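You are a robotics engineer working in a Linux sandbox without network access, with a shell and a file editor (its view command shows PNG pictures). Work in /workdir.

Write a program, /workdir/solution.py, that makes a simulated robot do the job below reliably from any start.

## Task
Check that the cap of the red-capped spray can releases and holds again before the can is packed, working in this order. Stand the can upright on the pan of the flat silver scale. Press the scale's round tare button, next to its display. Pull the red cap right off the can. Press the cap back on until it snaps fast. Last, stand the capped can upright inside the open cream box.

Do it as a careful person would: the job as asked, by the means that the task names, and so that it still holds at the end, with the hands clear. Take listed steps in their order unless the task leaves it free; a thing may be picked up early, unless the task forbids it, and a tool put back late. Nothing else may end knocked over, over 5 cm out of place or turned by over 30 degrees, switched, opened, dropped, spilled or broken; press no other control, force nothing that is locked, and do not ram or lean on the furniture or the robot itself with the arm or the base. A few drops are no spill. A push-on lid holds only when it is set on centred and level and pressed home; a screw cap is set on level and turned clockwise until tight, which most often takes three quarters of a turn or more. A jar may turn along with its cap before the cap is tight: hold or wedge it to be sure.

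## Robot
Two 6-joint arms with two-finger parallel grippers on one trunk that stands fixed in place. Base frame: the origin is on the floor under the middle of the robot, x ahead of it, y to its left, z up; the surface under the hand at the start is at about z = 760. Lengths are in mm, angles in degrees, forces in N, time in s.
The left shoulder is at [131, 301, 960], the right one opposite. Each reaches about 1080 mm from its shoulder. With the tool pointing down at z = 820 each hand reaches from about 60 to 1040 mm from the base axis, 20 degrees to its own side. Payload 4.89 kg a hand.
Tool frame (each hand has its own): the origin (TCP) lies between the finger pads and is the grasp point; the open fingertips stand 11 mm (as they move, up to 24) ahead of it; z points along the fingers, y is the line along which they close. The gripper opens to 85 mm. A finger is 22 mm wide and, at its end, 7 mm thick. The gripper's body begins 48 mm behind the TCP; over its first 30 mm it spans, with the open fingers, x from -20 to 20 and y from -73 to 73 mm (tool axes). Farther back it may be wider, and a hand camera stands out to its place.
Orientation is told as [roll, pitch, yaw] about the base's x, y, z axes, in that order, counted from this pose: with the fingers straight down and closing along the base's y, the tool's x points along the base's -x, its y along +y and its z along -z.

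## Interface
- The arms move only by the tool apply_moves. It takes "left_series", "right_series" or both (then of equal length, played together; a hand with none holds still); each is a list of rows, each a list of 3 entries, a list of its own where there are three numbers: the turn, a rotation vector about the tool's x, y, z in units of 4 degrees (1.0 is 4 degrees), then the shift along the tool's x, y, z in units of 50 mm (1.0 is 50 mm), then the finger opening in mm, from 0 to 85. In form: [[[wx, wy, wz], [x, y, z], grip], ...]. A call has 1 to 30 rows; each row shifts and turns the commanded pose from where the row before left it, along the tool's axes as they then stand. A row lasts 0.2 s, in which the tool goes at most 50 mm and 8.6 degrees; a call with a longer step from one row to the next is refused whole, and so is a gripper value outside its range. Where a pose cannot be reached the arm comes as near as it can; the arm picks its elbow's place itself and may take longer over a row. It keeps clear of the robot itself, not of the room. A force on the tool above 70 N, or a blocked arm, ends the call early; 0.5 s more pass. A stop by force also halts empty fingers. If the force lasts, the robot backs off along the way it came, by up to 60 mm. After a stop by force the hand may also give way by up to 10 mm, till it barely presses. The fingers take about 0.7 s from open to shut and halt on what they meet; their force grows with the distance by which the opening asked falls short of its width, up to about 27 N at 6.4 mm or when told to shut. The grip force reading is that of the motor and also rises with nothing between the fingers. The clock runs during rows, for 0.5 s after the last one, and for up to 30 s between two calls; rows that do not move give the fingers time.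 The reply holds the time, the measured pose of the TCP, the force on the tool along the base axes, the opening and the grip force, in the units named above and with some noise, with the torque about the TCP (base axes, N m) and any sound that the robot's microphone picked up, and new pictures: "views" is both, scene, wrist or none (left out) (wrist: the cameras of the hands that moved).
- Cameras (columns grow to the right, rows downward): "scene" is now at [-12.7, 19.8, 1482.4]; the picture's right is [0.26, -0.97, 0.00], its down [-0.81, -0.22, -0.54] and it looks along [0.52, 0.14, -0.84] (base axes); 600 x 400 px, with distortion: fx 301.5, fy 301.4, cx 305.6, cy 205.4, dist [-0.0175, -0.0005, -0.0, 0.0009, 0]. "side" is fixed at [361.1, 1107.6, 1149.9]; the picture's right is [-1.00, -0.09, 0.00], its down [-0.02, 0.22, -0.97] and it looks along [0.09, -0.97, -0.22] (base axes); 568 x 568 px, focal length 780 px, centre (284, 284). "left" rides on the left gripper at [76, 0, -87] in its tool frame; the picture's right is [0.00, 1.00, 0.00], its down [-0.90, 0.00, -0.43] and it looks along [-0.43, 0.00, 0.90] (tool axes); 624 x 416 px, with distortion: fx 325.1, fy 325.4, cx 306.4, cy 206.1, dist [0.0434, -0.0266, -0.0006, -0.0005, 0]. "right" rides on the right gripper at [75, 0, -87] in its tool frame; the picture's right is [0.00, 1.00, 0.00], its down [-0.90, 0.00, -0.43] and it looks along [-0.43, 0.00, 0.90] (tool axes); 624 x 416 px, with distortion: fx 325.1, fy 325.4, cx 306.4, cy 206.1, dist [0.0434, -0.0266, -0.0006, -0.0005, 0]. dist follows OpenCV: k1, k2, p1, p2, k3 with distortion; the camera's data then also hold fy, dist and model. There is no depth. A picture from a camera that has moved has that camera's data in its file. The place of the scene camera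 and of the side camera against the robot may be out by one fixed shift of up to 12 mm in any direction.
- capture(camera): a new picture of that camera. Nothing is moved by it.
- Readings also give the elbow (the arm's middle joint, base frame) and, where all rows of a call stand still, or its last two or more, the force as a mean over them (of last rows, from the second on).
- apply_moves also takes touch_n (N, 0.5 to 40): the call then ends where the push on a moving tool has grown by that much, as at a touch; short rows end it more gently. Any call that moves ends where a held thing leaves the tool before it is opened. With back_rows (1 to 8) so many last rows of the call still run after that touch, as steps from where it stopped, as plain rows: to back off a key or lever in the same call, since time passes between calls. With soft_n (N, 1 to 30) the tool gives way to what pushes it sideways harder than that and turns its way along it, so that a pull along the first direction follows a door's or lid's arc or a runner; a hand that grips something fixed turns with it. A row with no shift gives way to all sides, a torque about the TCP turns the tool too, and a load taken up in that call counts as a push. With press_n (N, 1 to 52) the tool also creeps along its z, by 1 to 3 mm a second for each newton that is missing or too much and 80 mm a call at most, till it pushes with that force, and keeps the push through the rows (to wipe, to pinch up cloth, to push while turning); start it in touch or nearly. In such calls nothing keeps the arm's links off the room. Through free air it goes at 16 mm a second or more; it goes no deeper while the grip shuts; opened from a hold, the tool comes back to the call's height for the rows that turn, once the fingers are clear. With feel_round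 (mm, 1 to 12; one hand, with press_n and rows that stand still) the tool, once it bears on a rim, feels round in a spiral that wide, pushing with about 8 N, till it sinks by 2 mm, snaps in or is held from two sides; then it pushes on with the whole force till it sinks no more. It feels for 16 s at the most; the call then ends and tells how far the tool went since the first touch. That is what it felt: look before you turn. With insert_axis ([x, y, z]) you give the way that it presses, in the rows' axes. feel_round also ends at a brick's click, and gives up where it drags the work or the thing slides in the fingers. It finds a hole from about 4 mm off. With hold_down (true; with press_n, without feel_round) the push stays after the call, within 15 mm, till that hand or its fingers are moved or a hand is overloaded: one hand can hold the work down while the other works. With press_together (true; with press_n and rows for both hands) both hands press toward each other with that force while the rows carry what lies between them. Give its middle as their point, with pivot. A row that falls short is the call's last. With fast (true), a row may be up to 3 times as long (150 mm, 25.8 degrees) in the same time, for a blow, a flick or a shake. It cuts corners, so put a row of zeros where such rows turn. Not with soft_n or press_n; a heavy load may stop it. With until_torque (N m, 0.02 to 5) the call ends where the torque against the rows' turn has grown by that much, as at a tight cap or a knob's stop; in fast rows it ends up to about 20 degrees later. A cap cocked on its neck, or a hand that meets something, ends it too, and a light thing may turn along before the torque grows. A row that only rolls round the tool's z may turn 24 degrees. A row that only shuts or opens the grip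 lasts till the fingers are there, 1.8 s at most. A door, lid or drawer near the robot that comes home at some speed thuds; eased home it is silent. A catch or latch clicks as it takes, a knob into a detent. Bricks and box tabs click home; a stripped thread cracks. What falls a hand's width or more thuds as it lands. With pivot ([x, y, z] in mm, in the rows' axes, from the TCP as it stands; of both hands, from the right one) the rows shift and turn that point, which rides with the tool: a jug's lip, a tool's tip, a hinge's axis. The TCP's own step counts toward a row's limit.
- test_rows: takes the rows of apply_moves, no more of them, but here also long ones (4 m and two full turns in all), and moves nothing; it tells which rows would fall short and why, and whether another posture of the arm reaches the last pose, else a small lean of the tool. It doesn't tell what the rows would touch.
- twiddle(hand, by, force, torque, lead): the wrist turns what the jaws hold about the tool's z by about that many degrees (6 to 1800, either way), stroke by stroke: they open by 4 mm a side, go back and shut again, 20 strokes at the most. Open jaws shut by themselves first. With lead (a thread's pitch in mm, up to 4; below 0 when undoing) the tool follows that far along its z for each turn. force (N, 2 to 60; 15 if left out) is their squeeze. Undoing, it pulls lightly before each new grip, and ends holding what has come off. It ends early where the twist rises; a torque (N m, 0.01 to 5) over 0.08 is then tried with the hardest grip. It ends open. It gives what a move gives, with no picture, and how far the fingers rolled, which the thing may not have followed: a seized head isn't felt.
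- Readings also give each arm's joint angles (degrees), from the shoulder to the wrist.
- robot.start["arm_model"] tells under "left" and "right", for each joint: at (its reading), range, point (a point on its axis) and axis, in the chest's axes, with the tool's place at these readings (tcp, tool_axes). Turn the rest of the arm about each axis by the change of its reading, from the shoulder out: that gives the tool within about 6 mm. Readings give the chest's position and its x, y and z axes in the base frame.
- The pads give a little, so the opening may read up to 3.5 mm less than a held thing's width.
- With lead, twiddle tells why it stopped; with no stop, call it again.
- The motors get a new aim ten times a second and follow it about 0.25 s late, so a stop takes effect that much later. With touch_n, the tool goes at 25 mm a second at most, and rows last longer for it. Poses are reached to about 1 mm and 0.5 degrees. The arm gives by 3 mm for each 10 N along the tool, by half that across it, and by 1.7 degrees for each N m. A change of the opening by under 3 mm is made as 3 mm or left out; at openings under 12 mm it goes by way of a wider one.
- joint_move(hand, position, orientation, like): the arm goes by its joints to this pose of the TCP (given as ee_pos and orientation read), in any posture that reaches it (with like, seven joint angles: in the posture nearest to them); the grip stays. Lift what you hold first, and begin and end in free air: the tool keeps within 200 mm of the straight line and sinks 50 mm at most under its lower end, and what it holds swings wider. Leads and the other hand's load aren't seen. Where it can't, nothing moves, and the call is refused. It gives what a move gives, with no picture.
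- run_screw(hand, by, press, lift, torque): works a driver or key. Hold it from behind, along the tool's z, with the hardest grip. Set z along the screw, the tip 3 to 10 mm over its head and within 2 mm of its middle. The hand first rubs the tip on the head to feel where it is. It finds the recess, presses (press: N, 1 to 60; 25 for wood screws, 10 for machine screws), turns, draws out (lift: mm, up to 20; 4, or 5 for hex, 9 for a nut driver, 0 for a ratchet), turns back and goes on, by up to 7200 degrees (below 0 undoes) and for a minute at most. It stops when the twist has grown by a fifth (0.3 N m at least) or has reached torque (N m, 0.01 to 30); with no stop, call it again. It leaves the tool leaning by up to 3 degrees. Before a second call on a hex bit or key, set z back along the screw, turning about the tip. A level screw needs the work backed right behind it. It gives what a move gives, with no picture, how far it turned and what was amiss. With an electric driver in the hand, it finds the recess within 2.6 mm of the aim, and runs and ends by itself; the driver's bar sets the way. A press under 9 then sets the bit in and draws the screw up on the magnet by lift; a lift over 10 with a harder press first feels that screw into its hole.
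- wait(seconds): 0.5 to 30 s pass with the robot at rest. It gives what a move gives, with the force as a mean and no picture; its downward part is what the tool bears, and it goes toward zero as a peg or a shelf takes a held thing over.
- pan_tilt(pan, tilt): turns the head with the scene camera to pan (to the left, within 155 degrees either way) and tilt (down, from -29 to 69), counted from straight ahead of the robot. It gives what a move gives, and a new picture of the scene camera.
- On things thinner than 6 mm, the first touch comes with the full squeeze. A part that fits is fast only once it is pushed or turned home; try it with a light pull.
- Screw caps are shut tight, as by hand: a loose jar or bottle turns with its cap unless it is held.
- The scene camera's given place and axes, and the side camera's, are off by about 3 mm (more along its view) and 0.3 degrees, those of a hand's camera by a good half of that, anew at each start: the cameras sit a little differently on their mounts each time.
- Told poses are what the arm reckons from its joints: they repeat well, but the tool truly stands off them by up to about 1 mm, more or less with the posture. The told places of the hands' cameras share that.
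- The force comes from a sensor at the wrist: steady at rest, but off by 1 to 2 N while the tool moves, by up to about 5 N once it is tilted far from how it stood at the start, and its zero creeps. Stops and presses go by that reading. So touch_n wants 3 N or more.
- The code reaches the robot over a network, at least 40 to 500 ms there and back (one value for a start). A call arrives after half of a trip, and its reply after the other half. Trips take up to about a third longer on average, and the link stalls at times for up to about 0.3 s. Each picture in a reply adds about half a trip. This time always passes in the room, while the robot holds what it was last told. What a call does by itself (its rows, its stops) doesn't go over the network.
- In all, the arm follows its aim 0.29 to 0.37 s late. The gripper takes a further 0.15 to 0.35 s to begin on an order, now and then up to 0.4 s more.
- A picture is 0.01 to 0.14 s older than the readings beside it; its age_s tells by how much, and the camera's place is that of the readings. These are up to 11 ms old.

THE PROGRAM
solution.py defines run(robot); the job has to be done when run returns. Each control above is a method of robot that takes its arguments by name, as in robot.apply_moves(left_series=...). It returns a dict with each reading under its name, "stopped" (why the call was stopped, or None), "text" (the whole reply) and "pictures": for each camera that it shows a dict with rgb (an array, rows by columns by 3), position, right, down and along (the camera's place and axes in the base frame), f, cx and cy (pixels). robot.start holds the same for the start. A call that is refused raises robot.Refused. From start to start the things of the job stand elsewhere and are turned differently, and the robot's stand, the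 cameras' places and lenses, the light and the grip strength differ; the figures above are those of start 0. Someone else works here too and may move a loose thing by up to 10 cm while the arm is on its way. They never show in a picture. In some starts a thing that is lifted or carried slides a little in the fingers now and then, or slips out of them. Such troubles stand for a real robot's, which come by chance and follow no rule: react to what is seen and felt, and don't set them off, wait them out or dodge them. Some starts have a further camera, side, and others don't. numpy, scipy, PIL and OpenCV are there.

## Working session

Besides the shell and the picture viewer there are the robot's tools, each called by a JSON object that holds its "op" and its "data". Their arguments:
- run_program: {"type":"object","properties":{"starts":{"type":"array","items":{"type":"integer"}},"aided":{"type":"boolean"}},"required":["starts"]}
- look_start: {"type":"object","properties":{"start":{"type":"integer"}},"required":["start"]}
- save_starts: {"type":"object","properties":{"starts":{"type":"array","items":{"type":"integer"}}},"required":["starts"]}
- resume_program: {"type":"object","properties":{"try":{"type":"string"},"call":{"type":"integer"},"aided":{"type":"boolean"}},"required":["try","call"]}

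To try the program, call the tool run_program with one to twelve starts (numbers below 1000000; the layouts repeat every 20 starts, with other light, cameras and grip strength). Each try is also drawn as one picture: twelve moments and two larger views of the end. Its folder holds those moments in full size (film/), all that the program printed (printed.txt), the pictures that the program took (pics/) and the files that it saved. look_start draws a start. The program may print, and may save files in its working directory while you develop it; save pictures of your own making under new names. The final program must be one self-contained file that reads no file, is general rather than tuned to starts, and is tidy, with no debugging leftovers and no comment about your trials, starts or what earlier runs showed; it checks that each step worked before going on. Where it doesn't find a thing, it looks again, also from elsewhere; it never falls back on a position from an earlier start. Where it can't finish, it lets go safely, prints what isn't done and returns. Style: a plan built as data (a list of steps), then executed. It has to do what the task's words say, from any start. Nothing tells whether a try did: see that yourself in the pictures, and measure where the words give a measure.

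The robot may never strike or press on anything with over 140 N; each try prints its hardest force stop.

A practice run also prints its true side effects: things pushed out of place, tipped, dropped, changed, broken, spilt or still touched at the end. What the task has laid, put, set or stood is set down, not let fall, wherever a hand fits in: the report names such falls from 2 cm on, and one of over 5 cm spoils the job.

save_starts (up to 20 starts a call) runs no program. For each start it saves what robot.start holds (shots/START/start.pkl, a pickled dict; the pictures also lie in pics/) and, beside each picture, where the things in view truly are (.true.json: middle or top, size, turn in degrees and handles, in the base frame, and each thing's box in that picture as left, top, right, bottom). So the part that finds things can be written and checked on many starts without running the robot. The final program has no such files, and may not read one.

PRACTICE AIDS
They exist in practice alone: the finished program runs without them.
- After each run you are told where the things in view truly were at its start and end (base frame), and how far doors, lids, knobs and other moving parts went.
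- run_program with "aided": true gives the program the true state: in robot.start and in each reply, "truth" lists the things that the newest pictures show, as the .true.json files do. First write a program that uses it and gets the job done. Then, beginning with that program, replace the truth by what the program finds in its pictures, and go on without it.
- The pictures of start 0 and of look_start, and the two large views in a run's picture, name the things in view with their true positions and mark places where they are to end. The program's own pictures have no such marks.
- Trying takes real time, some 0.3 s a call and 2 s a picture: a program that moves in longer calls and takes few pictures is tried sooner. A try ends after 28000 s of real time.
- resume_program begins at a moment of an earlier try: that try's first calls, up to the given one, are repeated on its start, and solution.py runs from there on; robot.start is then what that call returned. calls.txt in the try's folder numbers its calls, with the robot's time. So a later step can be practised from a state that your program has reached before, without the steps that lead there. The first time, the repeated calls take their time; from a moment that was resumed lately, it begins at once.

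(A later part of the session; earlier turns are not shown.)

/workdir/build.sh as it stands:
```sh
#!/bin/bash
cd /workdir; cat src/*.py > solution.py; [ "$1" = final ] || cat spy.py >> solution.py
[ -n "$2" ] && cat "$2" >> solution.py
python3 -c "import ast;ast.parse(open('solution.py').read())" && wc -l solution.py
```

```bash
cd /workdir && cat src/50_job.py
```

```text
# ---------------------------------------------------------------- the job

WORK_MIDDLE, WORK_REACH = (500.0, 0.0), 600.0
MOVED_REACH = 130.0
HEAD_POSES = ((0, 55), (25, 50), (-25, 50), (0, 68))
CAP_GRIP, BODY_GRIP, LEAST_HOLD = CAN_HEIGHT - 26, 82.0, 10.0
SIDE_YAW, SIDE_LEAN = 75.0, -85.0
CARRY_SPEED, CLEARANCE = 120.0, 25.0
SHUT_TIP = 23.5
CAP_LIFT, MOST_PUSH, LIGHT_PULL = 75.0, 52.0, 2.0
CAN_WEIGHT = 3.0


class Job:
    """The two hands, what is known of the things, and the steps of the work."""

    def __init__(self, robot):
        self.link = Link(robot)
        self.left, self.right = Hand(self.link, "left"), Hand(self.link, "right")
        self.scale = self.box = self.can = None
        self.seat = None
        self.cap_is_loose = False
        self.overviews = self.all_overviews()

    # ------------------------------------------------------------ finding things

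    def all_overviews(self):
        """An endless round of ways to take a picture of the worktop."""
        def scene():
            return View(self.link.call("capture", camera="scene")["pictures"]["scene"])

        def head(pan, tilt):
            self.right.park()
            self.left.park()
            return View(self.link.call("pan_tilt", pan=pan, tilt=tilt)["pictures"]["scene"])

        def wrist(hand, target):
            if hand.holding:
                return hand.picture()
            self.other(hand).park()
            yaw = hand.look_yaw(target)
            hand.travel(hand.look_from(target, yaw, TABLE_Z + 420), yaw)
            return hand.picture()

        ways = [scene] + [partial(head, *pose) for pose in HEAD_POSES]
        ways += [partial(wrist, hand, np.array([x, y * hand.side, TABLE_Z]))
                 for hand in (self.left, self.right) for x, y in ((480, 330), (600, 60), (330, 60))]
        return cycle(ways)

    def other(self, hand):
        return self.right if hand is self.left else self.left

    def survey(self):
        """Look round until the scale, the box and the can all have a rough place."""
        for _ in range(12):
            if self.scale and self.box and self.can:
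                return
            view = next(self.overviews)()
            self.scale = self.scale or find_scale(view, WORK_MIDDLE, WORK_REACH)
            self.box = self.box or find_box(view, WORK_MIDDLE, WORK_REACH)
            if not self.can:
                look = Colours(view)
                can = find_can([look])
                self.can = can if can and look.quality(can)[0] > 0.4 else None
        missing = [name for name in ("scale", "box", "can") if not getattr(self, name)]
        if missing:
            raise Trouble("not found: " + ", ".join(missing))

    def look_at_scale(self):
        self.right.park()
        self.left.travel(self.left.look_from(self.scale.middle, self.scale.yaw, TRAVEL_Z), self.scale.yaw)
        self.scale = find_scale(self.left.picture(), self.scale.middle, MOVED_REACH, 0.6)
        if not self.scale:
            raise Trouble("the scale is not where it was seen")

    def look_at_box(self):
        self.left.park()
        yaw = self.right.look_yaw(self.box.middle)
        self.right.travel(self.right.look_from(self.box.middle, yaw, RIM_Z + 260), yaw)
        self.box = find_box(self.right.picture(), self.box.middle, MOVED_REACH)
        if not self.box:
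            raise Trouble("the box is not where it was seen")

    def support(self, point):
        """The height of what a thing at this place stands on."""
        if self.scale.gap(point) < 0:
            return PAN_Z
        return BOX_FLOOR_Z if self.box.gap(point) < -20 else TABLE_Z

    def at_rest(self, looks, can):
        """Sharpen a pose that is nearly upright or nearly flat by setting it on its support."""
        ground = self.support(can.along(BODY_GRIP))
        if can.tilt < 9:
            return shift_can(looks, Can(at(can.cap, ground + CAP_MIDDLE), UP))
        if abs(can.tilt - 90) < 4:
            return shift_can(looks, Can(at(can.cap, ground + CAN_RADIUS), heading(bearing(can.axis))))
        return can

    def locate_can(self, hand):
        """Find the can's exact pose in two pictures from a hand's camera."""
        self.other(hand).park()
        for _ in range(4):
            self.survey()
            target, self.can = self.can.along(110), None
            yaw, looks = hand.look_yaw(target), []
            for beside in (60, -60):
                hand.travel(hand.look_from(target, yaw, beside=beside), yaw)
                looks.insert(0, Colours(hand.picture()))
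            can = find_can(looks, near=target, reach=350)
            if can and min(look.quality(can)[0] for look in looks) > 0.6:
                self.can = can = self.at_rest(looks, can)
                if flat_distance(can.along(110), target) < 70:
                    return can
            elif can := find_can(looks[:1], near=target, reach=350):
                self.can = can if looks[0].quality(can)[0] > 0.6 else None
        raise Trouble("the can could not be made out")

    def confirm_can(self, hand):
        """Check from where the hand is now that the can has not moved."""
        look = Colours(hand.picture())
        can = shift_can([look], self.can)
        moved = can.cap - self.can.cap
        if look.quality(can)[0] < 0.5 or np.linalg.norm(moved - (moved @ can.axis) * can.axis / 2) > 10:
            raise Trouble("the can is not where it was seen")

    def on_pan(self):
        return bool(self.can and self.can.tilt < 1
                    and flat_distance(self.can.foot, self.scale.point(PAN_AT)) < 35)

    # ------------------------------------------------------------ handling the can

    def grip_from_above(self, hand, can):
        """The place, yaw and lean with which to take a standing can by its cap."""
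        place = can.along(CAP_GRIP)
        lean = float(np.clip((hand.reach(place) - 780) / 10, 0, 25))

        def effort(swing):
            across = heading(hand.outward(place) + swing + 90)
            room = np.abs(self.box.gap(place + np.outer((-70, -45, 45, 70), across))).min()
            return abs(swing) * (1 + lean) / 20 + max(45 - room, 0)
        return place, hand.outward(place) + min(range(-90, 91, 15), key=effort), lean

    def descend(self, hand, place):
        if hand.move(place, touch=6):
            raise Trouble(f"the {hand.name} hand met something on its way down")

    def pick(self, hand):
        """Take the can, by the cap if it stands and round the body if it lies, and lift it."""
        can = self.can
        if can.tilt < 25:
            place, yaw, lean = self.grip_from_above(hand, can)
        else:
            place, yaw, lean = can.along(BODY_GRIP) + 3 * UP, bearing(-can.axis), can.tilt - 85
        hand.travel(place + 75 * UP, yaw, lean)
        self.confirm_can(hand)
        self.descend(hand, place)
        self.confirm_can(hand)
        hand.take(can)
        hand.shift((PAN_Z + CLEARANCE - self.support(place)) * UP, speed=60.0)
        self.check_grip(hand)
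        if hand.weight < CAN_WEIGHT / 2:
            self.cap_is_loose = can.tilt < 25 and np.linalg.norm(hand.load.cap - hand.taken.cap) < 8
            self.let_go(hand)
            raise Trouble("the can's weight did not come with the hand")

    def check_grip(self, hand):
        """Look at the held can; put it down again if it hangs by the very tips of the fingers."""
        view = hand.check_load()
        self.can = hand.held
        if (hand.place - self.can.foot) @ self.can.axis > CAN_HEIGHT - LEAST_HOLD:
            self.let_go(hand)
            raise Trouble("the can has slid in the fingers")
        return view

    def hold_at(self, hand, point, yaw=None, height=0.0, **options):
        """Move the load, upright, until the point at this height over the can's foot is there."""
        yaw = hand.reachable_yaw(hand.yaw if yaw is None else yaw, point)
        lean = -np.degrees(np.arctan2(hand.load.axis[0], -hand.load.axis[2]))
        place = point - tool_axes(yaw, lean) @ hand.load.along(height)
        try:
            return hand.move(place, yaw, lean, **{"speed": CARRY_SPEED, **options})
        finally:
            self.can = self.can if self.cap_is_loose else hand.held

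    def route(self, start, end):
        """Level waypoints along which a can that hangs low keeps off the box."""
        def room(a, b):
            return self.box.gap(np.linspace(a[:2], b[:2], 25)).min()

        least = min(CAN_RADIUS + 35, room(start, start) - 1, room(end, end) - 1)
        if room(start, end) >= least:
            return [end]
        corners = [at((x, y), end[2]) for x in range(220, 740, 25) for y in range(-500, 500, 25)]
        corners = [c for c in corners if min(room(start, c), room(c, end)) >= least]
        if not corners:
            raise Trouble("there is no way round the box")
        return [min(corners, key=lambda c: flat_distance(start, c) + flat_distance(c, end)), end]

    def set_down(self, hand, foot):
        """Lower the held can until it bears on what is at this point, and let go."""
        touched = (self.hold_at(hand, foot + 12 * UP, touch=5)
                   or self.hold_at(hand, foot - 15 * UP, touch=4, speed=8.0))
        if touched:
            hand.check_load()
        if not touched or hand.held.foot[2] > foot[2] + 12:
            self.hold_at(hand, at(foot, hand.held.foot[2] + CLEARANCE))
            raise Trouble("the can did not come to rest where it should")
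        hand.set_fingers(OPEN)
        hand.withdraw()

    # ------------------------------------------------------------ handling the cap

    def hold_body(self):
        """Take the can on the pan round its body, from the side, with the left hand."""
        hand = self.left
        self.locate_can(hand)
        if not self.on_pan():
            self.stand_on_pan()
        place = self.can.along(BODY_GRIP)
        hand.travel(place - 130 * tool_axes(SIDE_YAW, SIDE_LEAN)[:, 2], SIDE_YAW, SIDE_LEAN)
        self.confirm_can(hand)
        hand.move(place, speed=80.0)
        hand.take(self.can)

    def hold_cap(self):
        """Take the cap of the held can with the right hand, free of sideways strain."""
        hand = self.right
        self.can = self.left.held
        place, yaw, lean = self.grip_from_above(hand, self.can)
        if np.linalg.norm(hand.aim - place) > 20:
            hand.travel(place + 75 * UP, yaw, lean)
            self.confirm_can(hand)
        self.descend(hand, place)
        hand.rest(2)
        hand.take(self.can)
        for _ in range(3):
            strain = (hand.force - hand.idle_force) * (1, 1, 0)
            if np.linalg.norm(strain) > 2.5:
                hand.shift(0.2 * strain, bearing_on=True)

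    def settle_cap(self):
        """Lower the held cap onto the can, giving way to the dome until it sits in the middle."""
        hand, seat = self.right, self.seat
        self.hold_at(hand, seat + 25 * UP, height=CAP_MIDDLE, speed=60.0)
        hand.check_load()
        self.hold_at(hand, seat + 14 * UP, height=CAP_MIDDLE, speed=60.0)
        self.hold_at(hand, seat - 12 * UP, height=CAP_MIDDLE, speed=6.0, touch=3)
        for _ in range(14):
            push = hand.force - hand.idle_force
            if push[2] > 3 and np.linalg.norm(push[:2]) < 0.25 * push[2] + 0.5:
                break
            hand.shift(at(0.4 * push, -1.5 * (push[2] < 5)), bearing_on=True)

    def cap_holds(self):
        """Try the cap with a light pull."""
        hand = self.right
        for _ in range(12):
            hand.shift(0.7 * UP, bearing_on=True)
            if hand.weight > LIGHT_PULL or self.link.heard("pop"):
                break
        return hand.weight > LIGHT_PULL and not self.link.heard("pop")

    # ------------------------------------------------------------ the steps

    def stand_on_pan(self):
        hand = self.left
        if not hand.holding:
            self.survey()
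            self.look_at_scale()
            self.locate_can(hand)
            self.pick(hand)
        spot = self.scale.point(PAN_AT)
        over = spot + CLEARANCE * UP
        if self.can.tilt > 45:
            hand.move(at(hand.aim, over[2] + 110), speed=CARRY_SPEED)
            hand.move(at(spot, over[2] + 110), SIDE_YAW, speed=CARRY_SPEED)
            self.hold_at(hand, over)
        else:
            yaw = self.scale.yaw if hand.lean > -45 else SIDE_YAW
            if self.can.foot[2] < over[2] - 6:
                self.hold_at(hand, at(self.can.foot, over[2]))
            for point in self.route(self.can.foot, over):
                self.hold_at(hand, point, yaw)
        self.check_grip(hand)
        self.set_down(hand, spot)
        self.locate_can(hand)
        if not self.on_pan():
            raise Trouble("the can does not stand on the pan")

    def press_tare(self):
        hand = self.left
        if not self.on_pan():
            self.stand_on_pan()
        above = at(self.scale.point(BUTTON_AT), BUTTON_Z + 70)
        hand.travel(above, self.scale.yaw, opening=SHUT)
        button = find_button(hand.picture(), self.scale)
        if button is None:
            self.look_at_scale()
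            raise Trouble("the tare button is not where it is due")
        clicks = 0
        for force in (6, 12, 24, 40):
            self.link.listen()
            hand.move(button + (SHUT_TIP + 7) * UP, speed=80.0)
            hand.move(button + (SHUT_TIP - 6 - force / 3) * UP, speed=4.0, touch=force)
            hand.move(above, self.scale.yaw, 0.0, speed=80.0)
            clicks += self.link.heard("click")
            self.link.wait(3.0)
            zero = shows_zero(hand.picture(), self.scale, button)
            if zero or clicks > (zero is False):
                return
        raise Trouble("the scale did not take the tare")

    def pull_cap(self):
        hand = self.right
        if not self.left.holding:
            self.let_go(hand)
            self.hold_body()
        if not hand.holding:
            self.hold_cap()
        self.seat, seated = hand.held.cap, hand.place
        self.link.listen()
        for _ in range(12):
            hand.shift(3.5 * UP, bearing_on=True)
            if self.link.heard("pop") or hand.place[2] > seated[2] + 12:
                break
        if hand.weight > 5:
            hand.move(hand.place, bearing_on=True)
            hand.set_fingers(OPEN)
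            raise Trouble("the cap slid in the fingers and stayed on")
        self.cap_is_loose = True
        hand.move(seated + CAP_LIFT * UP, speed=60.0)
        if Colours(self.left.picture()).quality(Can(self.seat, UP), whole=False)[0] > 0.4:
            raise Trouble("the cap is still on the can")

    def press_cap(self):
        hand = self.right
        if not (hand.holding and self.left.holding):
            self.pull_cap()
        self.link.listen()
        self.settle_cap()
        for _ in range(24):
            if self.link.heard("snap") or -hand.weight > MOST_PUSH - 5:
                break
            hand.shift(-3 * UP, bearing_on=True)
        hand.move(hand.place, bearing_on=True)
        self.cap_is_loose = not (self.link.heard("snap") and self.cap_holds())
        hand.set_fingers(OPEN)
        if self.cap_is_loose:
            raise Trouble("the cap has not snapped fast")
        hand.withdraw()
        self.left.set_fingers(OPEN)
        self.left.withdraw()

    def pack(self):
        hand = self.right
        if self.cap_is_loose:
            self.press_cap()
        if not hand.holding:
            self.survey()
            self.look_at_box()
            if self.locate_can(hand).tilt > 1:
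                self.stand_on_pan()
                self.locate_can(hand)
            self.pick(hand)
        over = RIM_Z + CLEARANCE + 5
        if self.box.gap(self.can.foot) > 0 and self.can.foot[2] < RIM_Z:
            way = np.linspace(self.can.foot, self.box.middle, 60)
            beside = way[max(np.argmax(self.box.gap(way) < CAN_RADIUS + 70) - 1, 0)]
            self.hold_at(hand, at(beside, PAN_Z + CLEARANCE))
            self.check_grip(hand)
        self.hold_at(hand, at(self.can.foot, over))
        for _ in range(4):
            yaw = hand.yaw + wrap(self.box.yaw + 90 - hand.yaw, 180)
            self.hold_at(hand, at(self.box.middle, over), yaw)
            was = self.box
            self.box = find_box(hand.check_load(), was.middle, MOVED_REACH, 0.25) or was
            if flat_distance(self.box.middle, was.middle) < 15:
                break
        if self.hold_at(hand, at(self.box.middle, RIM_Z - 15), touch=5):
            self.hold_at(hand, at(self.can.foot, over))
            raise Trouble("the can met something at the box's rim")
        self.hold_at(hand, at(self.box.middle, BOX_FLOOR_Z + CLEARANCE + 10))
        self.set_down(hand, at(self.box.middle, BOX_FLOOR_Z))
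        can = self.locate_can(hand)
        self.look_at_box()
        if can.tilt > 1 or self.box.gap(can.foot) > -CAN_RADIUS:
            raise Trouble("the can does not stand in the box")
        hand.park()

    # ------------------------------------------------------------ when things go wrong

    def let_go(self, hand):
        """Lower what a hand holds until something bears it, then open and withdraw."""
        if hand.holding and not self.other(hand).holding:
            hand.move(at(hand.aim, TABLE_Z + 20), touch=4, speed=15.0)
        if hand.holding:
            hand.set_fingers(OPEN)
        hand.withdraw()

    def regroup(self):
        """After trouble: take the empty hands up and let things come to rest."""
        for hand in (self.right, self.left):
            if not hand.holding:
                hand.withdraw()
        self.link.wait(2.0)


Step = namedtuple("Step", "words action tries")
PLAN = [
    Step("find the scale, the box and the can", Job.survey, 2),
    Step("stand the can on the scale's pan", Job.stand_on_pan, 8),
    Step("press the tare button", Job.press_tare, 4),
    Step("pull the cap off", Job.pull_cap, 6),
    Step("press the cap back on", Job.press_cap, 6),
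    Step("stand the can in the box", Job.pack, 8),
]


def carry_out(job, step):
    """Try a step until it has worked; tell whether it did."""
    for attempt in range(step.tries):
        try:
            if attempt:
                job.regroup()
            step.action(job)
            return True
        except Trouble as trouble:
            print(f"{step.words}: {trouble}")
    return False


def run(robot):
    job = Job(robot)
    for number, step in enumerate(PLAN):
        if not carry_out(job, step):
            for hand in (job.right, job.left):
                with suppress(Trouble):
                    job.let_go(hand)
            print("Not done:", "; ".join(left.words for left in PLAN[number:]))
            return
    print("Done: the capped can stands in the box.")
```

```bash
cd /workdir && ./build.sh dev && cat lg.py && grep -n "!!" runs/008_start1/log.txt | head; ls runs
```

```text
1241 solution.py
import sys,re
# usage: lg.py run from to [width]
run=sys.argv[1]; a=int(sys.argv[2]); b=int(sys.argv[3]); w=int(sys.argv[4]) if len(sys.argv)>4 else 230
n=0; last=None
for l in open(f'runs/{run}/log.txt'):
    m=re.match(r'(\d+) ',l)
    if m: n=int(m.group(1))
    if a<=n<=b:
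        l=l.rstrip()
        l=re.sub(r'stopped in row \d+ \(\w+ hand\): the force on the tool changed by as much as was asked[^|]*?(?=heard|\|\||$)','TOUCH ',l)
        l=re.sub(r'stopped in row \d+ \(\w+ hand\): ','STOP ',l)
        l=l.replace(', ',',').replace('.0,',',').replace('.0]',']').replace('  ',' ')
        l=re.sub(r'^(\d+ \w+ \w) (?:\w+>)*(\w+>\w+) ',r'\1 \2 ',l)
        if '||' in l:
            h,t=l.split('||')
            if t==last: l=h
            last=t
        print(l[:w])
129:!! stand the can in the box: the right hand lost what it held
180:!! Done: the capped can stands in the box.
002_start7
003_start0
003_start1
003_start2
003_start3
003_start4
003_start5
004_start1
004_start7
005_start1
005_start7
006_start1
006_start5
006_start7
006_start8
007_start5
008_start1
```

{"op": "run_program", "data": {"starts": [6,9,10,11,12,13], "aided": true}}

```text
start 6: the program ran to its end; ended at 226 s after 109 calls; force stops 0; side effects: none; picture: runs/009_start6/film.png
truly, at the start (base frame, mm): penetrating oil can middle [350.0, -168.0, 841.0], turned 2.0 degrees; kitchen scale pan top [568.0, 220.0, 778.0], turned -90.0 degrees; kitchen scale tare button middle [464.0, 165.0, 779.0], slid to -0.0 (shut 0.0, open 2.0); A-marked box top [545.0, -383.0, 763.0], turned -29.0 degrees; A-marked box front latch middle [421.0, -316.0, 911.0], turned to 165.0 degrees (shut 0.0, open 165.0); grey latch tongue middle [413.0, -311.0, 904.0], turned to 0.0 degrees (shut 0.0, open 20.0); A-marked box rear latch middle [668.0, -450.0, 911.0], turned to 165.0 degrees (shut 0.0, open 165.0); grey latch tongue middle [677.0, -455.0, 904.0], turned to 0.0 degrees (shut 0.0, open 20.0); A-marked box middle [545.0, -383.0, 848.0], turned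 -29.0 degrees; kitchen scale middle [550.0, 220.0, 769.0], turned -90.0 degrees; lid middle [350.0, -168.0, 913.0], turned 2.0 degrees; loading pin middle [890.0, 220.0, 855.0], turned -70.0 degrees
truly, at the end (base frame, mm): penetrating oil can middle [542.0, -381.0, 844.0], turned 76.0 degrees; kitchen scale pan top [568.0, 220.0, 778.0], turned -90.0 degrees; kitchen scale tare button middle [464.0, 165.0, 779.0], slid to -0.0 (shut 0.0, open 2.0); lid middle [542.0, -381.0, 916.0], turned 73.0 degrees; A-marked box front latch middle [421.0, -316.0, 911.0], turned to 165.0 degrees (shut 0.0, open 165.0); grey latch tongue middle [413.0, -311.0, 904.0], turned to 0.0 degrees (shut 0.0, open 20.0); A-marked box rear latch middle [668.0, -450.0, 911.0], turned to 165.0 degrees (shut 0.0, open 165.0); grey latch tongue middle [677.0, -455.0, 904.0], turned to 0.0 degrees (shut 0.0, open 20.0); A-marked box middle [545.0, -383.0, 848.0], turned -29.0 degrees
truly, parts that move: kitchen scale tare button slides from 0 (shut) to 2 (open) mm: -0 at the start, -0 to 1.3 on the way, -0 at the end; A-marked box front latch turns from 0 (shut) to 165 (open) degrees: 165 at the start, 165 to 165 on the way, 165 at the end; grey latch tongue turns from 0 (shut) to 20 (open) degrees: 0 at the start, 0 to 0 on the way, 0 at the end; A-marked box rear latch turns from 0 (shut) to 165 (open) degrees: 165 at the start, 165 to 165 on the way, 165 at the end; grey latch tongue turns from 0 (shut) to 20 (open) degrees: 0 at the start, 0 to 0 on the way, 0 at the end; grey strap end turns from 0 (shut) to 33 (open) degrees: -0 at the start, -0 to -0 on the way, -0 at the end; collar grip turns from 0 (shut) to 40 (open) degrees: -0 at the start, -0 to -0 on the way, -0 at the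 end; collar grip turns from 0 (shut) to 40 (open) degrees: -0 at the start, -0 to -0 on the way, -0 at the end
Done: the capped can stands in the box.

start 9: the program ran to its end; ended at 244 s after 112 calls; force stops 0; side effects: none; picture: runs/009_start9/film.png
truly, at the start (base frame, mm): penetrating oil can middle [461.0, 63.0, 841.0], turned 117.0 degrees; kitchen scale pan top [518.0, 220.0, 778.0], turned -90.0 degrees; kitchen scale tare button middle [414.0, 165.0, 779.0], slid to -0.0 (shut 0.0, open 2.0); A-marked box top [545.0, -404.0, 763.0], turned -90.0 degrees; A-marked box front latch middle [544.0, -263.0, 911.0], turned to 165.0 degrees (shut 0.0, open 165.0); grey latch tongue middle [544.0, -254.0, 904.0], turned to 0.0 degrees (shut 0.0, open 20.0); lid middle [461.0, 63.0, 913.0], turned 117.0 degrees; A-marked box middle [545.0, -404.0, 848.0], turned -90.0 degrees; kitchen scale middle [500.0, 220.0, 769.0], turned -90.0 degrees; loading pin middle [840.0, 220.0, 855.0], turned -70.0 degrees; grey strap end middle [877.0, -206.0, 771.0], turned to -0.0 degrees (shut 0.0, open 33.0); A-marked box lid handle middle [912.0, -226.0, 771.0], slid to -0.0 (shut 0.0, open 22.0); A-marked box lid middle [912.0, -226.0, 768.0], turned -30.0 degrees
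truly, at the end (base frame, mm): penetrating oil can middle [542.0, -404.0, 844.0], turned 103.0 degrees; kitchen scale pan top [518.0, 220.0, 778.0], turned -90.0 degrees; kitchen scale tare button middle [414.0, 165.0, 779.0], slid to -0.0 (shut 0.0, open 2.0); A-marked box rear latch middle [546.0, -545.0, 911.0], turned to 165.0 degrees (shut 0.0, open 165.0); grey latch tongue middle [546.0, -554.0, 904.0], turned to 0.0 degrees (shut 0.0, open 20.0); lid middle [542.0, -404.0, 916.0], turned 103.0 degrees; A-marked box middle [545.0, -404.0, 848.0], turned -90.0 degrees; A-marked box front latch middle [544.0, -263.0, 911.0], turned to 165.0 degrees (shut 0.0, open 165.0); grey latch tongue middle [544.0, -254.0, 904.0], turned to 0.0 degrees (shut 0.0, open 20.0)
truly, parts that move: kitchen scale tare button slides from 0 (shut) to 2 (open) mm: -0 at the start, -0 to 1.1 on the way, -0 at the end; A-marked box front latch turns from 0 (shut) to 165 (open) degrees: 165 at the start, 165 to 165 on the way, 165 at the end; grey latch tongue turns from 0 (shut) to 20 (open) degrees: 0 at the start, 0 to 0 on the way, 0 at the end; grey strap end turns from 0 (shut) to 33 (open) degrees: -0 at the start, -0 to -0 on the way, -0 at the end; A-marked box lid handle slides from 0 (shut) to 22 (open) mm: -0 at the start, -0 to -0 on the way, -0 at the end; A-marked box rear latch turns from 0 (shut) to 165 (open) degrees: 165 at the start, 165 to 165 on the way, 165 at the end; grey latch tongue turns from 0 (shut) to 20 (open) degrees: 0 at the start, 0 to 0 on the way, 0 at the end; grey latch tongue turns from 0 (shut) to 20 (open) degrees: 0 at the start, 0 to 0 on the way, 0 at the end
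Done: the capped can stands in the box.

start 10: the program ran to its end; ended at 246 s after 109 calls; force stops 0; side effects: none; picture: runs/009_start10/film.png
truly, at the start (base frame, mm): penetrating oil can middle [239.0, -156.0, 841.0], turned -86.0 degrees; kitchen scale pan top [518.0, 220.0, 778.0], turned -90.0 degrees; kitchen scale tare button middle [414.0, 165.0, 779.0], slid to -0.0 (shut 0.0, open 2.0); A-marked box top [563.0, -287.0, 763.0], turned 162.0 degrees; A-marked box front latch middle [697.0, -331.0, 911.0], turned to 165.0 degrees (shut 0.0, open 165.0); grey latch tongue middle [706.0, -334.0, 904.0], turned to 0.0 degrees (shut 0.0, open 20.0); A-marked box middle [563.0, -287.0, 848.0], turned 162.0 degrees; A-marked box rear latch middle [429.0, -243.0, 911.0], turned to 165.0 degrees (shut 0.0, open 165.0); kitchen scale middle [500.0, 220.0, 769.0], turned -90.0 degrees; grey latch tongue middle [420.0, -240.0, 904.0], turned to 0.0 degrees (shut 0.0, open 20.0); collar grip middle [846.0, -512.0, 802.0], turned to -0.0 degrees (shut 0.0, open 40.0); collar grip middle [831.0, -483.0, 775.0], turned to -0.0 degrees (shut 0.0, open 40.0); spring collar middle [826.0, -520.0, 791.0], turned 163.0 degrees; loading pin middle [840.0, 220.0, 855.0], turned -70.0 degrees; spring collar middle [827.0, -507.0, 771.0], turned -134.0 degrees; collar grip middle [810.0, -601.0, 775.0], turned to -0.0 degrees (shut 0.0, open 40.0)
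truly, at the end (base frame, mm): penetrating oil can middle [560.0, -288.0, 844.0], turned 5.0 degrees; kitchen scale pan top [518.0, 220.0, 778.0], turned -90.0 degrees; kitchen scale tare button middle [414.0, 165.0, 779.0], slid to -0.0 (shut 0.0, open 2.0); lid middle [560.0, -288.0, 916.0], turned 5.0 degrees; A-marked box rear latch middle [429.0, -243.0, 911.0], turned to 165.0 degrees (shut 0.0, open 165.0); grey latch tongue middle [420.0, -240.0, 904.0], turned to 0.0 degrees (shut 0.0, open 20.0); A-marked box front latch middle [697.0, -331.0, 911.0], turned to 165.0 degrees (shut 0.0, open 165.0); A-marked box middle [563.0, -287.0, 848.0], turned 162.0 degrees; grey latch tongue middle [706.0, -334.0, 904.0], turned to 0.0 degrees (shut 0.0, open 20.0)
truly, parts that move: kitchen scale tare button slides from 0 (shut) to 2 (open) mm: -0 at the start, -0 to 1.5 on the way, -0 at the end; A-marked box front latch turns from 0 (shut) to 165 (open) degrees: 165 at the start, 165 to 165 on the way, 165 at the end; grey latch tongue turns from 0 (shut) to 20 (open) degrees: 0 at the start, 0 to 0 on the way, 0 at the end; A-marked box rear latch turns from 0 (shut) to 165 (open) degrees: 165 at the start, 165 to 165 on the way, 165 at the end; grey latch tongue turns from 0 (shut) to 20 (open) degrees: 0 at the start, 0 to 0 on the way, 0 at the end; collar grip turns from 0 (shut) to 40 (open) degrees: -0 at the start, -0 to -0 on the way, -0 at the end; collar grip turns from 0 (shut) to 40 (open) degrees: -0 at the start, -0 to -0 on the way, -0 at the end; collar grip turns from 0 (shut) to 40 (open) degrees: -0 at the start, -0 to -0 on the way, -0 at the end
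Done: the capped can stands in the box.

start 11: the program ran to its end; ended at 225 s after 112 calls; force stops 0; side effects: none; picture: runs/009_start11/film.png
truly, at the start (base frame, mm): penetrating oil can middle [463.0, -53.0, 841.0], turned -39.0 degrees; kitchen scale pan top [518.0, 320.0, 778.0], turned -90.0 degrees; kitchen scale tare button middle [414.0, 265.0, 779.0], slid to -0.0 (shut 0.0, open 2.0); A-marked box top [502.0, -351.0, 763.0], turned 147.0 degrees; A-marked box front latch middle [620.0, -427.0, 911.0], turned to 165.0 degrees (shut 0.0, open 165.0); grey latch tongue middle [628.0, -433.0, 904.0], turned to 0.0 degrees (shut 0.0, open 20.0); A-marked box rear latch middle [384.0, -275.0, 911.0], turned to 165.0 degrees (shut 0.0, open 165.0); A-marked box middle [502.0, -351.0, 848.0], turned 147.0 degrees; grey latch tongue middle [376.0, -270.0, 904.0], turned to 0.0 degrees (shut 0.0, open 20.0); lid middle [463.0, -53.0, 913.0], turned -39.0 degrees; kitchen scale middle [500.0, 320.0, 769.0], turned -90.0 degrees; collar grip middle [846.0, -412.0, 802.0], turned to -0.0 degrees (shut 0.0, open 40.0); collar grip middle [831.0, -383.0, 775.0], turned to -0.0 degrees (shut 0.0, open 40.0); spring collar middle [826.0, -420.0, 791.0], turned 163.0 degrees; spring collar middle [827.0, -407.0, 771.0], turned -134.0 degrees
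truly, at the end (base frame, mm): penetrating oil can middle [503.0, -350.0, 844.0], turned 9.0 degrees; kitchen scale pan top [518.0, 320.0, 778.0], turned -90.0 degrees; kitchen scale tare button middle [414.0, 265.0, 779.0], slid to -0.0 (shut 0.0, open 2.0); lid middle [503.0, -350.0, 916.0], turned 9.0 degrees; A-marked box front latch middle [620.0, -427.0, 911.0], turned to 165.0 degrees (shut 0.0, open 165.0); grey latch tongue middle [628.0, -433.0, 904.0], turned to 0.0 degrees (shut 0.0, open 20.0); A-marked box rear latch middle [384.0, -275.0, 911.0], turned to 165.0 degrees (shut 0.0, open 165.0); A-marked box middle [502.0, -351.0, 848.0], turned 147.0 degrees; grey latch tongue middle [376.0, -270.0, 904.0], turned to 0.0 degrees (shut 0.0, open 20.0); kitchen scale middle [500.0, 320.0, 769.0], turned -90.0 degrees
truly, parts that move: kitchen scale tare button slides from 0 (shut) to 2 (open) mm: -0 at the start, -0 to 1.3 on the way, -0 at the end; A-marked box front latch turns from 0 (shut) to 165 (open) degrees: 165 at the start, 165 to 165 on the way, 165 at the end; grey latch tongue turns from 0 (shut) to 20 (open) degrees: 0 at the start, 0 to 0 on the way, 0 at the end; A-marked box rear latch turns from 0 (shut) to 165 (open) degrees: 165 at the start, 165 to 165 on the way, 165 at the end; grey latch tongue turns from 0 (shut) to 20 (open) degrees: 0 at the start, 0 to 0 on the way, 0 at the end; collar grip turns from 0 (shut) to 40 (open) degrees: -0 at the start, -0 to -0 on the way, -0 at the end; collar grip turns from 0 (shut) to 40 (open) degrees: -0 at the start, -0 to -0 on the way, -0 at the end; grey strap end turns from 0 (shut) to 33 (open) degrees: -0 at the start, -0 to -0 on the way, -0 at the end
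Done: the capped can stands in the box.

start 12: the program ran to its end; ended at 154 s after 88 calls; force stops 0; side effects: none; picture: runs/009_start12/film.png
truly, at the start (base frame, mm): penetrating oil can middle [417.0, -163.0, 841.0], turned 4.0 degrees; kitchen scale pan top [518.0, 220.0, 778.0], turned -90.0 degrees; kitchen scale tare button middle [414.0, 165.0, 779.0], slid to -0.0 (shut 0.0, open 2.0); A-marked box top [469.0, -421.0, 763.0], turned -41.0 degrees; lid middle [417.0, -163.0, 913.0], turned 4.0 degrees; A-marked box front latch middle [363.0, -328.0, 911.0], turned to 165.0 degrees (shut 0.0, open 165.0); grey latch tongue middle [356.0, -322.0, 904.0], turned to 0.0 degrees (shut 0.0, open 20.0); A-marked box middle [469.0, -421.0, 848.0], turned -41.0 degrees; kitchen scale middle [500.0, 220.0, 769.0], turned -90.0 degrees
truly, at the end (base frame, mm): penetrating oil can middle [515.0, 219.0, 859.0], turned 62.0 degrees; kitchen scale pan top [518.0, 220.0, 778.0], turned -90.0 degrees; kitchen scale tare button middle [414.0, 165.0, 779.0], slid to -0.0 (shut 0.0, open 2.0); lid middle [535.0, 212.0, 931.0], turned 71.0 degrees; kitchen scale middle [500.0, 220.0, 769.0], turned -90.0 degrees; loading pin middle [840.0, 220.0, 855.0], turned -70.0 degrees; 1.25 kg weight plate middle [878.0, 497.0, 785.0], turned 5.0 degrees; 2.5 kg weight plate middle [880.0, 500.0, 769.0], turned -65.0 degrees
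truly, parts that move: kitchen scale tare button slides from 0 (shut) to 2 (open) mm: -0 at the start, -0 to 1.1 on the way, -0 at the end; A-marked box front latch turns from 0 (shut) to 165 (open) degrees: 165 at the start, 165 to 165 on the way, 165 at the end; grey latch tongue turns from 0 (shut) to 20 (open) degrees: 0 at the start, 0 to 0 on the way, 0 at the end
pull the cap off: the right hand lost what it held
pull the cap off: the can is not where it was seen
pull the cap off: the can is not where it was seen
pull the cap off: the can is not where it was seen
pull the cap off: the can is not where it was seen
pull the cap off: the can is not where it was seen
Not done: pull the cap off; press the cap back on; stand the can in the box

start 13: the program ran to its end; ended at 221 s after 111 calls; force stops 0; side effects: none; picture: runs/009_start13/film.png
truly, at the start (base frame, mm): penetrating oil can middle [379.0, -183.0, 841.0], turned 157.0 degrees; kitchen scale pan top [518.0, 220.0, 778.0], turned -90.0 degrees; kitchen scale tare button middle [414.0, 165.0, 779.0], slid to -0.0 (shut 0.0, open 2.0); A-marked box top [512.0, -411.0, 763.0], turned -49.0 degrees; A-marked box rear latch middle [605.0, -516.0, 911.0], turned to 165.0 degrees (shut 0.0, open 165.0); grey latch tongue middle [612.0, -524.0, 904.0], turned to 0.0 degrees (shut 0.0, open 20.0); A-marked box front latch middle [419.0, -306.0, 911.0], turned to 165.0 degrees (shut 0.0, open 165.0); grey latch tongue middle [412.0, -298.0, 904.0], turned to 0.0 degrees (shut 0.0, open 20.0); A-marked box middle [512.0, -411.0, 848.0], turned -49.0 degrees; lid middle [379.0, -183.0, 913.0], turned 157.0 degrees; kitchen scale middle [500.0, 220.0, 769.0], turned -90.0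 degrees; collar grip middle [846.0, -512.0, 802.0], turned to -0.0 degrees (shut 0.0, open 40.0); collar grip middle [831.0, -483.0, 775.0], turned to -0.0 degrees (shut 0.0, open 40.0); spring collar middle [826.0, -520.0, 791.0], turned 163.0 degrees; spring collar middle [827.0, -507.0, 771.0], turned -134.0 degrees
truly, at the end (base frame, mm): penetrating oil can middle [511.0, -412.0, 844.0], turned -153.0 degrees; kitchen scale pan top [518.0, 220.0, 778.0], turned -90.0 degrees; kitchen scale tare button middle [414.0, 165.0, 779.0], slid to -0.0 (shut 0.0, open 2.0); lid middle [511.0, -412.0, 916.0], turned -152.0 degrees; A-marked box rear latch middle [605.0, -516.0, 911.0], turned to 165.0 degrees (shut 0.0, open 165.0); grey latch tongue middle [612.0, -524.0, 904.0], turned to 0.0 degrees (shut 0.0, open 20.0); A-marked box front latch middle [419.0, -306.0, 911.0], turned to 165.0 degrees (shut 0.0, open 165.0); A-marked box middle [512.0, -411.0, 848.0], turned -49.0 degrees; grey latch tongue middle [412.0, -298.0, 904.0], turned to 0.0 degrees (shut 0.0, open 20.0)
truly, parts that move: kitchen scale tare button slides from 0 (shut) to 2 (open) mm: -0 at the start, -0 to 1 on the way, -0 at the end; A-marked box rear latch turns from 0 (shut) to 165 (open) degrees: 165 at the start, 165 to 165 on the way, 165 at the end; grey latch tongue turns from 0 (shut) to 20 (open) degrees: 0 at the start, 0 to 0 on the way, 0 at the end; A-marked box front latch turns from 0 (shut) to 165 (open) degrees: 165 at the start, 165 to 165 on the way, 165 at the end; grey latch tongue turns from 0 (shut) to 20 (open) degrees: 0 at the start, 0 to 0 on the way, 0 at the end; collar grip turns from 0 (shut) to 40 (open) degrees: -0 at the start, -0 to -0 on the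 way, -0 at the end; collar grip turns from 0 (shut) to 40 (open) degrees: -0 at the start, -0 to -0 on the way, -0 at the end; grey strap end turns from 0 (shut) to 33 (open) degrees: -0 at the start, -0 to -0 on the way, -0 at the end
Done: the capped can stands in the box.
```

```bash
cd /workdir && python3 lg.py 009_start12 40 90 260
```

```text
40 appl l locate_can>travel t75 [438.3,187.6,1080.9] [0.1,0.2,-23.5] F [-0.2,0.2,0.4] g 85.0 0.1 || can [516,219,859] 0 lid [516,219,931] 0 box [469,-421] -41.0
41 appl l picture>rest t76 [438.5,188,1080.8] [-0.1,0.2,-23.5] F [0,0.4,0.3] g 85.0 0.1 
   = find_can Can[515.4,219.3,927.6] ax[-0.01,-0,1] [[0.95,0.65],[0.95,0.77]]
   = refine_can xy Can[515,219.6,931] ax[0,0,1] [[0.93,0.63],[0.92,0.76]]
42 appl l hold_body>travel t82 [548.6,344.4,1029.5] [-1.9,84.9,73.2] F [-2.1,2.6,0.4] g 85.0 0.1 
43 appl l hold_body>travel t84 [547.9,344.4,871.8] [4.6,85.2,79.5] F [-2.8,2.2,0.6] g 85.0 0.0 
44 appl l picture>rest t85 [547.9,344.5,871.6] [4.3,85.1,79.3] F [-2.7,2.6,0.6] g 85.0 0.0 
   = refine_can xy Can[513.3,211.5,931] ax[0,0,1] [[0.73,0.94]]
45 appl l pull_cap>hold_body t88 [514.9,219.2,860.4] [-1.5,85.2,73.5] F [-2.1,3,0.8] g 85.0 0.0 
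46 appl l set_fingers>rest t90 [514.9,219.3,860.4] [-1.6,85.2,73.5] F [-2.7,2.7,1.9] g 65.2 26.8 || can [515,219,859] 0 lid [515,219,931] 0 box [469,-421] -41.0
47 appl l picture>rest t92 [514.9,219.3,860.4] [-1.5,85.2,73.5] F [-2.5,2.6,2.2] g 65.2 26.6 
   = refine_can Can[513.3,213.3,925.2] ax[-0,0,1] [[0.98,0]]
48 appl r hold_cap>travel t97 [514.8,219.2,1030.2] [-0.1,-0.6,54.5] F [-0.2,-0.7,-0.5] g 85.3 0.1 
49 appl r hold_cap>travel t98 [514.9,219.8,1003.5] [-0.1,-0.7,54.4] F [0,0,1.2] g 85.3 0.0 
50 appl r picture>rest t98 [514.9,219.7,1003.4] [-0.1,-0.7,54.4] F [-0.2,0.2,0.9] g 85.3 0.1 
   = refine_can xy Can[514.8,219.8,931] ax[-0,0,1] [[0.91,0.43]]
51 appl r hold_cap>descend t103 [515.3,219.7,927.1] [0.2,-0.2,54.8] F [-0.2,-0.2,0.5] g 85.3 0.0 
52 appl r hold_cap>rest t104 [515.3,219.7,927.2] [0.2,-0.2,54.8] F [-0.3,-0.3,0.4] g 85.3 0.1 
53 appl r set_fingers>rest t106 [515.4,219.6,927.5] [0.1,-0.2,54.8] F [-0.9,0,0.8] g 65.2 26.1 
54 appl r picture>rest t107 [515.5,219.6,927.5] [0.1,-0.2,54.8] F [-0.6,-0.7,1.1] g 65.2 26.3 
   = refine_can Can[514.3,218.2,934.4] ax[0,-0,1] [[0.97,0]]
55 appl r pull_cap t108 [515.2,219.5,928.2] [0,-0.2,54.8] F [-0.1,-0.1,-6.1] g 65.2 26.4 || can [515,219,859] 0 lid [515,219,932] 0 box [469,-421] -41.0
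56 appl r pull_cap t110 [515.2,219.7,929.9] [0,-0.2,54.7] F [0.7,0.1,-13.7] g 65.2 26.4 || can [515,219,861] 0 lid [515,219,933] 0 box [469,-421] -41.0
57 appl r pull_cap t111 [515.2,220,937.6] [0.1,-0.2,54.8] F [-0.1,-0.4,-0.6] g 65.2 26.7 heard: pop || can [515,219,859] 0 lid [515,219,941] 0 box [469,-421] -41.0
58 appl r pull_cap t114 [515.3,219,1002.2] [0.1,-0.4,54.8] F [-0.6,-0.5,-0.6] g 59.8 23.1 || can [515,219,859] 0 lid [515,219,1004] 0 box [469,-421] -41.0
!! pull the cap off: the right hand lost what it held
59 appl r regroup>withdraw t115 [515.4,219.4,1029.6] [0.1,-0.4,54.8] F [-0.5,-0.2,-0.7] g 59.8 22.6 || can [515,219,859] 0 lid [515,219,1032] 0 box [469,-421] -41.0
60 wait r regroup t118 [515.5,219.5,1029.8] [0.1,-0.4,54.8] F [-0.6,-0.2,-0.5] g 59.8 23.0 
61 appl r hold_cap>travel t119 [514.2,219.7,1030.1] [-0.4,-0.5,54.3] F [-0.6,-0.2,-0.4] g 85.0 0.0 heard: thud || can [515,219,859] 0 lid [535,212,931] 29 box [469,-421] -41.0
62 appl r hold_cap>travel t120 [515,219.7,1003.8] [0.2,-0.7,54.7] F [0,-0.8,0] g 85.0 0.1 
63 appl r picture>rest t121 [514.8,219.9,1003.3] [0.2,-0.6,54.7] F [-0.1,-0.7,0.1] g 85.0 0.1 
   = refine_can xy Can[531.5,212.7,931.1] ax[-0,0,1] [[0.78,0.3]]
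!! pull the cap off: the can is not where it was seen
64 appl r regroup>withdraw t122 [515,220,1030.3] [0.2,-0.6,54.7] F [-0.4,-0.2,0] g 85.0 0.0 
65 wait r regroup t125 [515.1,220,1030.3] [0.2,-0.6,54.7] F [-0.4,-0.4,0.2] g 85.0 0.0 
66 appl r hold_cap>travel t126 [515.1,220.1,1030.5] [-0.3,-0.7,54.7] F [-0.4,-0.5,-0.8] g 85.0 0.1 
67 appl r hold_cap>travel t127 [513.8,220.8,1002.4] [0.2,-0.5,54.3] F [-0.8,0.1,-0.2] g 85.0 0.1 
68 appl r picture>rest t128 [513.9,220.7,1002.4] [0.2,-0.5,54.3] F [-0.4,0,-0.1] g 85.0 0.0 
   = refine_can xy Can[531.8,212.8,931.1] ax[-0,0,1] [[0.78,0.3]]
!! pull the cap off: the can is not where it was seen
69 appl r regroup>withdraw t129 [514.7,219,1030.7] [0.2,-0.5,54.8] F [0.4,-0.3,-0.7] g 85.0 0.1 
70 wait r regroup t131 [514.7,219.1,1030.4] [0.2,-0.4,54.8] F [0.3,-0.3,-0.5] g 85.0 0.0 
71 appl r hold_cap>travel t132 [515,220.4,1029.3] [-0.3,-0.5,54.3] F [-0.9,0.1,0.2] g 85.0 0.1 
72 appl r hold_cap>travel t133 [514.7,219.6,1003.4] [0.2,-0.4,54.8] F [-0.9,-0.1,0.4] g 85.0 0.0 
73 appl r picture>rest t134 [514.8,219.7,1003.6] [0.2,-0.4,54.8] F [-0.9,0,0.2] g 85.0 0.1 
   = refine_can xy Can[531.9,212.9,931.1] ax[-0,0,1] [[0.77,0.3]]
!! pull the cap off: the can is not where it was seen
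74 appl r regroup>withdraw t135 [515,220.1,1029.6] [-0.3,-0.6,54.8] F [-0.5,-0.3,-0.2] g 85.0 0.1 
75 wait r regroup t138 [515.1,220.1,1029.5] [-0.3,-0.6,54.8] F [-0.8,-0.5,-0.2] g 85.0 0.1 
76 appl r hold_cap>travel t139 [514.2,220.4,1030.5] [0.2,-0.5,54.3] F [-0.3,-0.4,-0.2] g 85.0 0.0 
77 appl r hold_cap>travel t140 [515,219.9,1002.8] [0.2,-0.5,54.8] F [-0.1,-1,0] g 85.0 0.0 
78 appl r picture>rest t141 [514.9,220,1003] [0.2,-0.5,54.8] F [-0.2,-1,0] g 85.0 0.1 
   = refine_can xy Can[531.6,212.1,931.1] ax[-0,0,1] [[0.78,0.31]]
!! pull the cap off: the can is not where it was seen
79 appl r regroup>withdraw t142 [514.7,220,1029.8] [-0.3,-0.6,54.3] F [-0.2,-0.7,-0.5] g 85.0 0.0 
80 wait r regroup t144 [514.8,220.1,1029.7] [-0.3,-0.6,54.3] F [-0.4,-0.8,-0.4] g 85.0 0.1 
81 appl r hold_cap>travel t145 [514.9,220,1029.7] [0.2,-0.5,54.8] F [-1,-0.3,-0.3] g 85.0 0.0 
82 appl r hold_cap>travel t146 [514.8,219.8,1003.3] [0.2,-0.4,54.8] F [-0.5,0,0.2] g 85.0 0.2 
83 appl r picture>rest t147 [514.8,219.8,1003.6] [0.2,-0.5,54.8] F [-0.4,0.1,0.4] g 85.0 0.1 
   = refine_can xy Can[531.3,212.3,931.1] ax[-0,0,1] [[0.77,0.3]]
!! pull the cap off: the can is not where it was seen
84 appl r let_go>withdraw t148 [514.6,220.1,1029.9] [-0.3,-0.6,54.3] F [-0.4,-0.4,-0.3] g 85.0 0.2 
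85 appl l let_go t149 [514.8,219.7,860.4] [-1.1,85.2,73.9] F [-2.5,2.1,-0.1] g 65.2 26.9 TOUCH 
86 appl l set_fingers>rest t151 [514.8,219.7,860.5] [-1,85.2,74] F [-3,2.3,0.7] g 85.3 0.1 
87 appl l let_go>withdraw t153 [548.3,344.7,871.5] [-0.9,85.2,74.2] F [-3,2.4,0.9] g 85.3 0.0 
88 appl l let_go>withdraw t154 [548.9,345.1,1029.8] [-1.2,85,73.9] F [-2.4,2.8,1] g 85.3 0.1 
!! Not done: pull the cap off; press the cap back on; stand the can in the box
```

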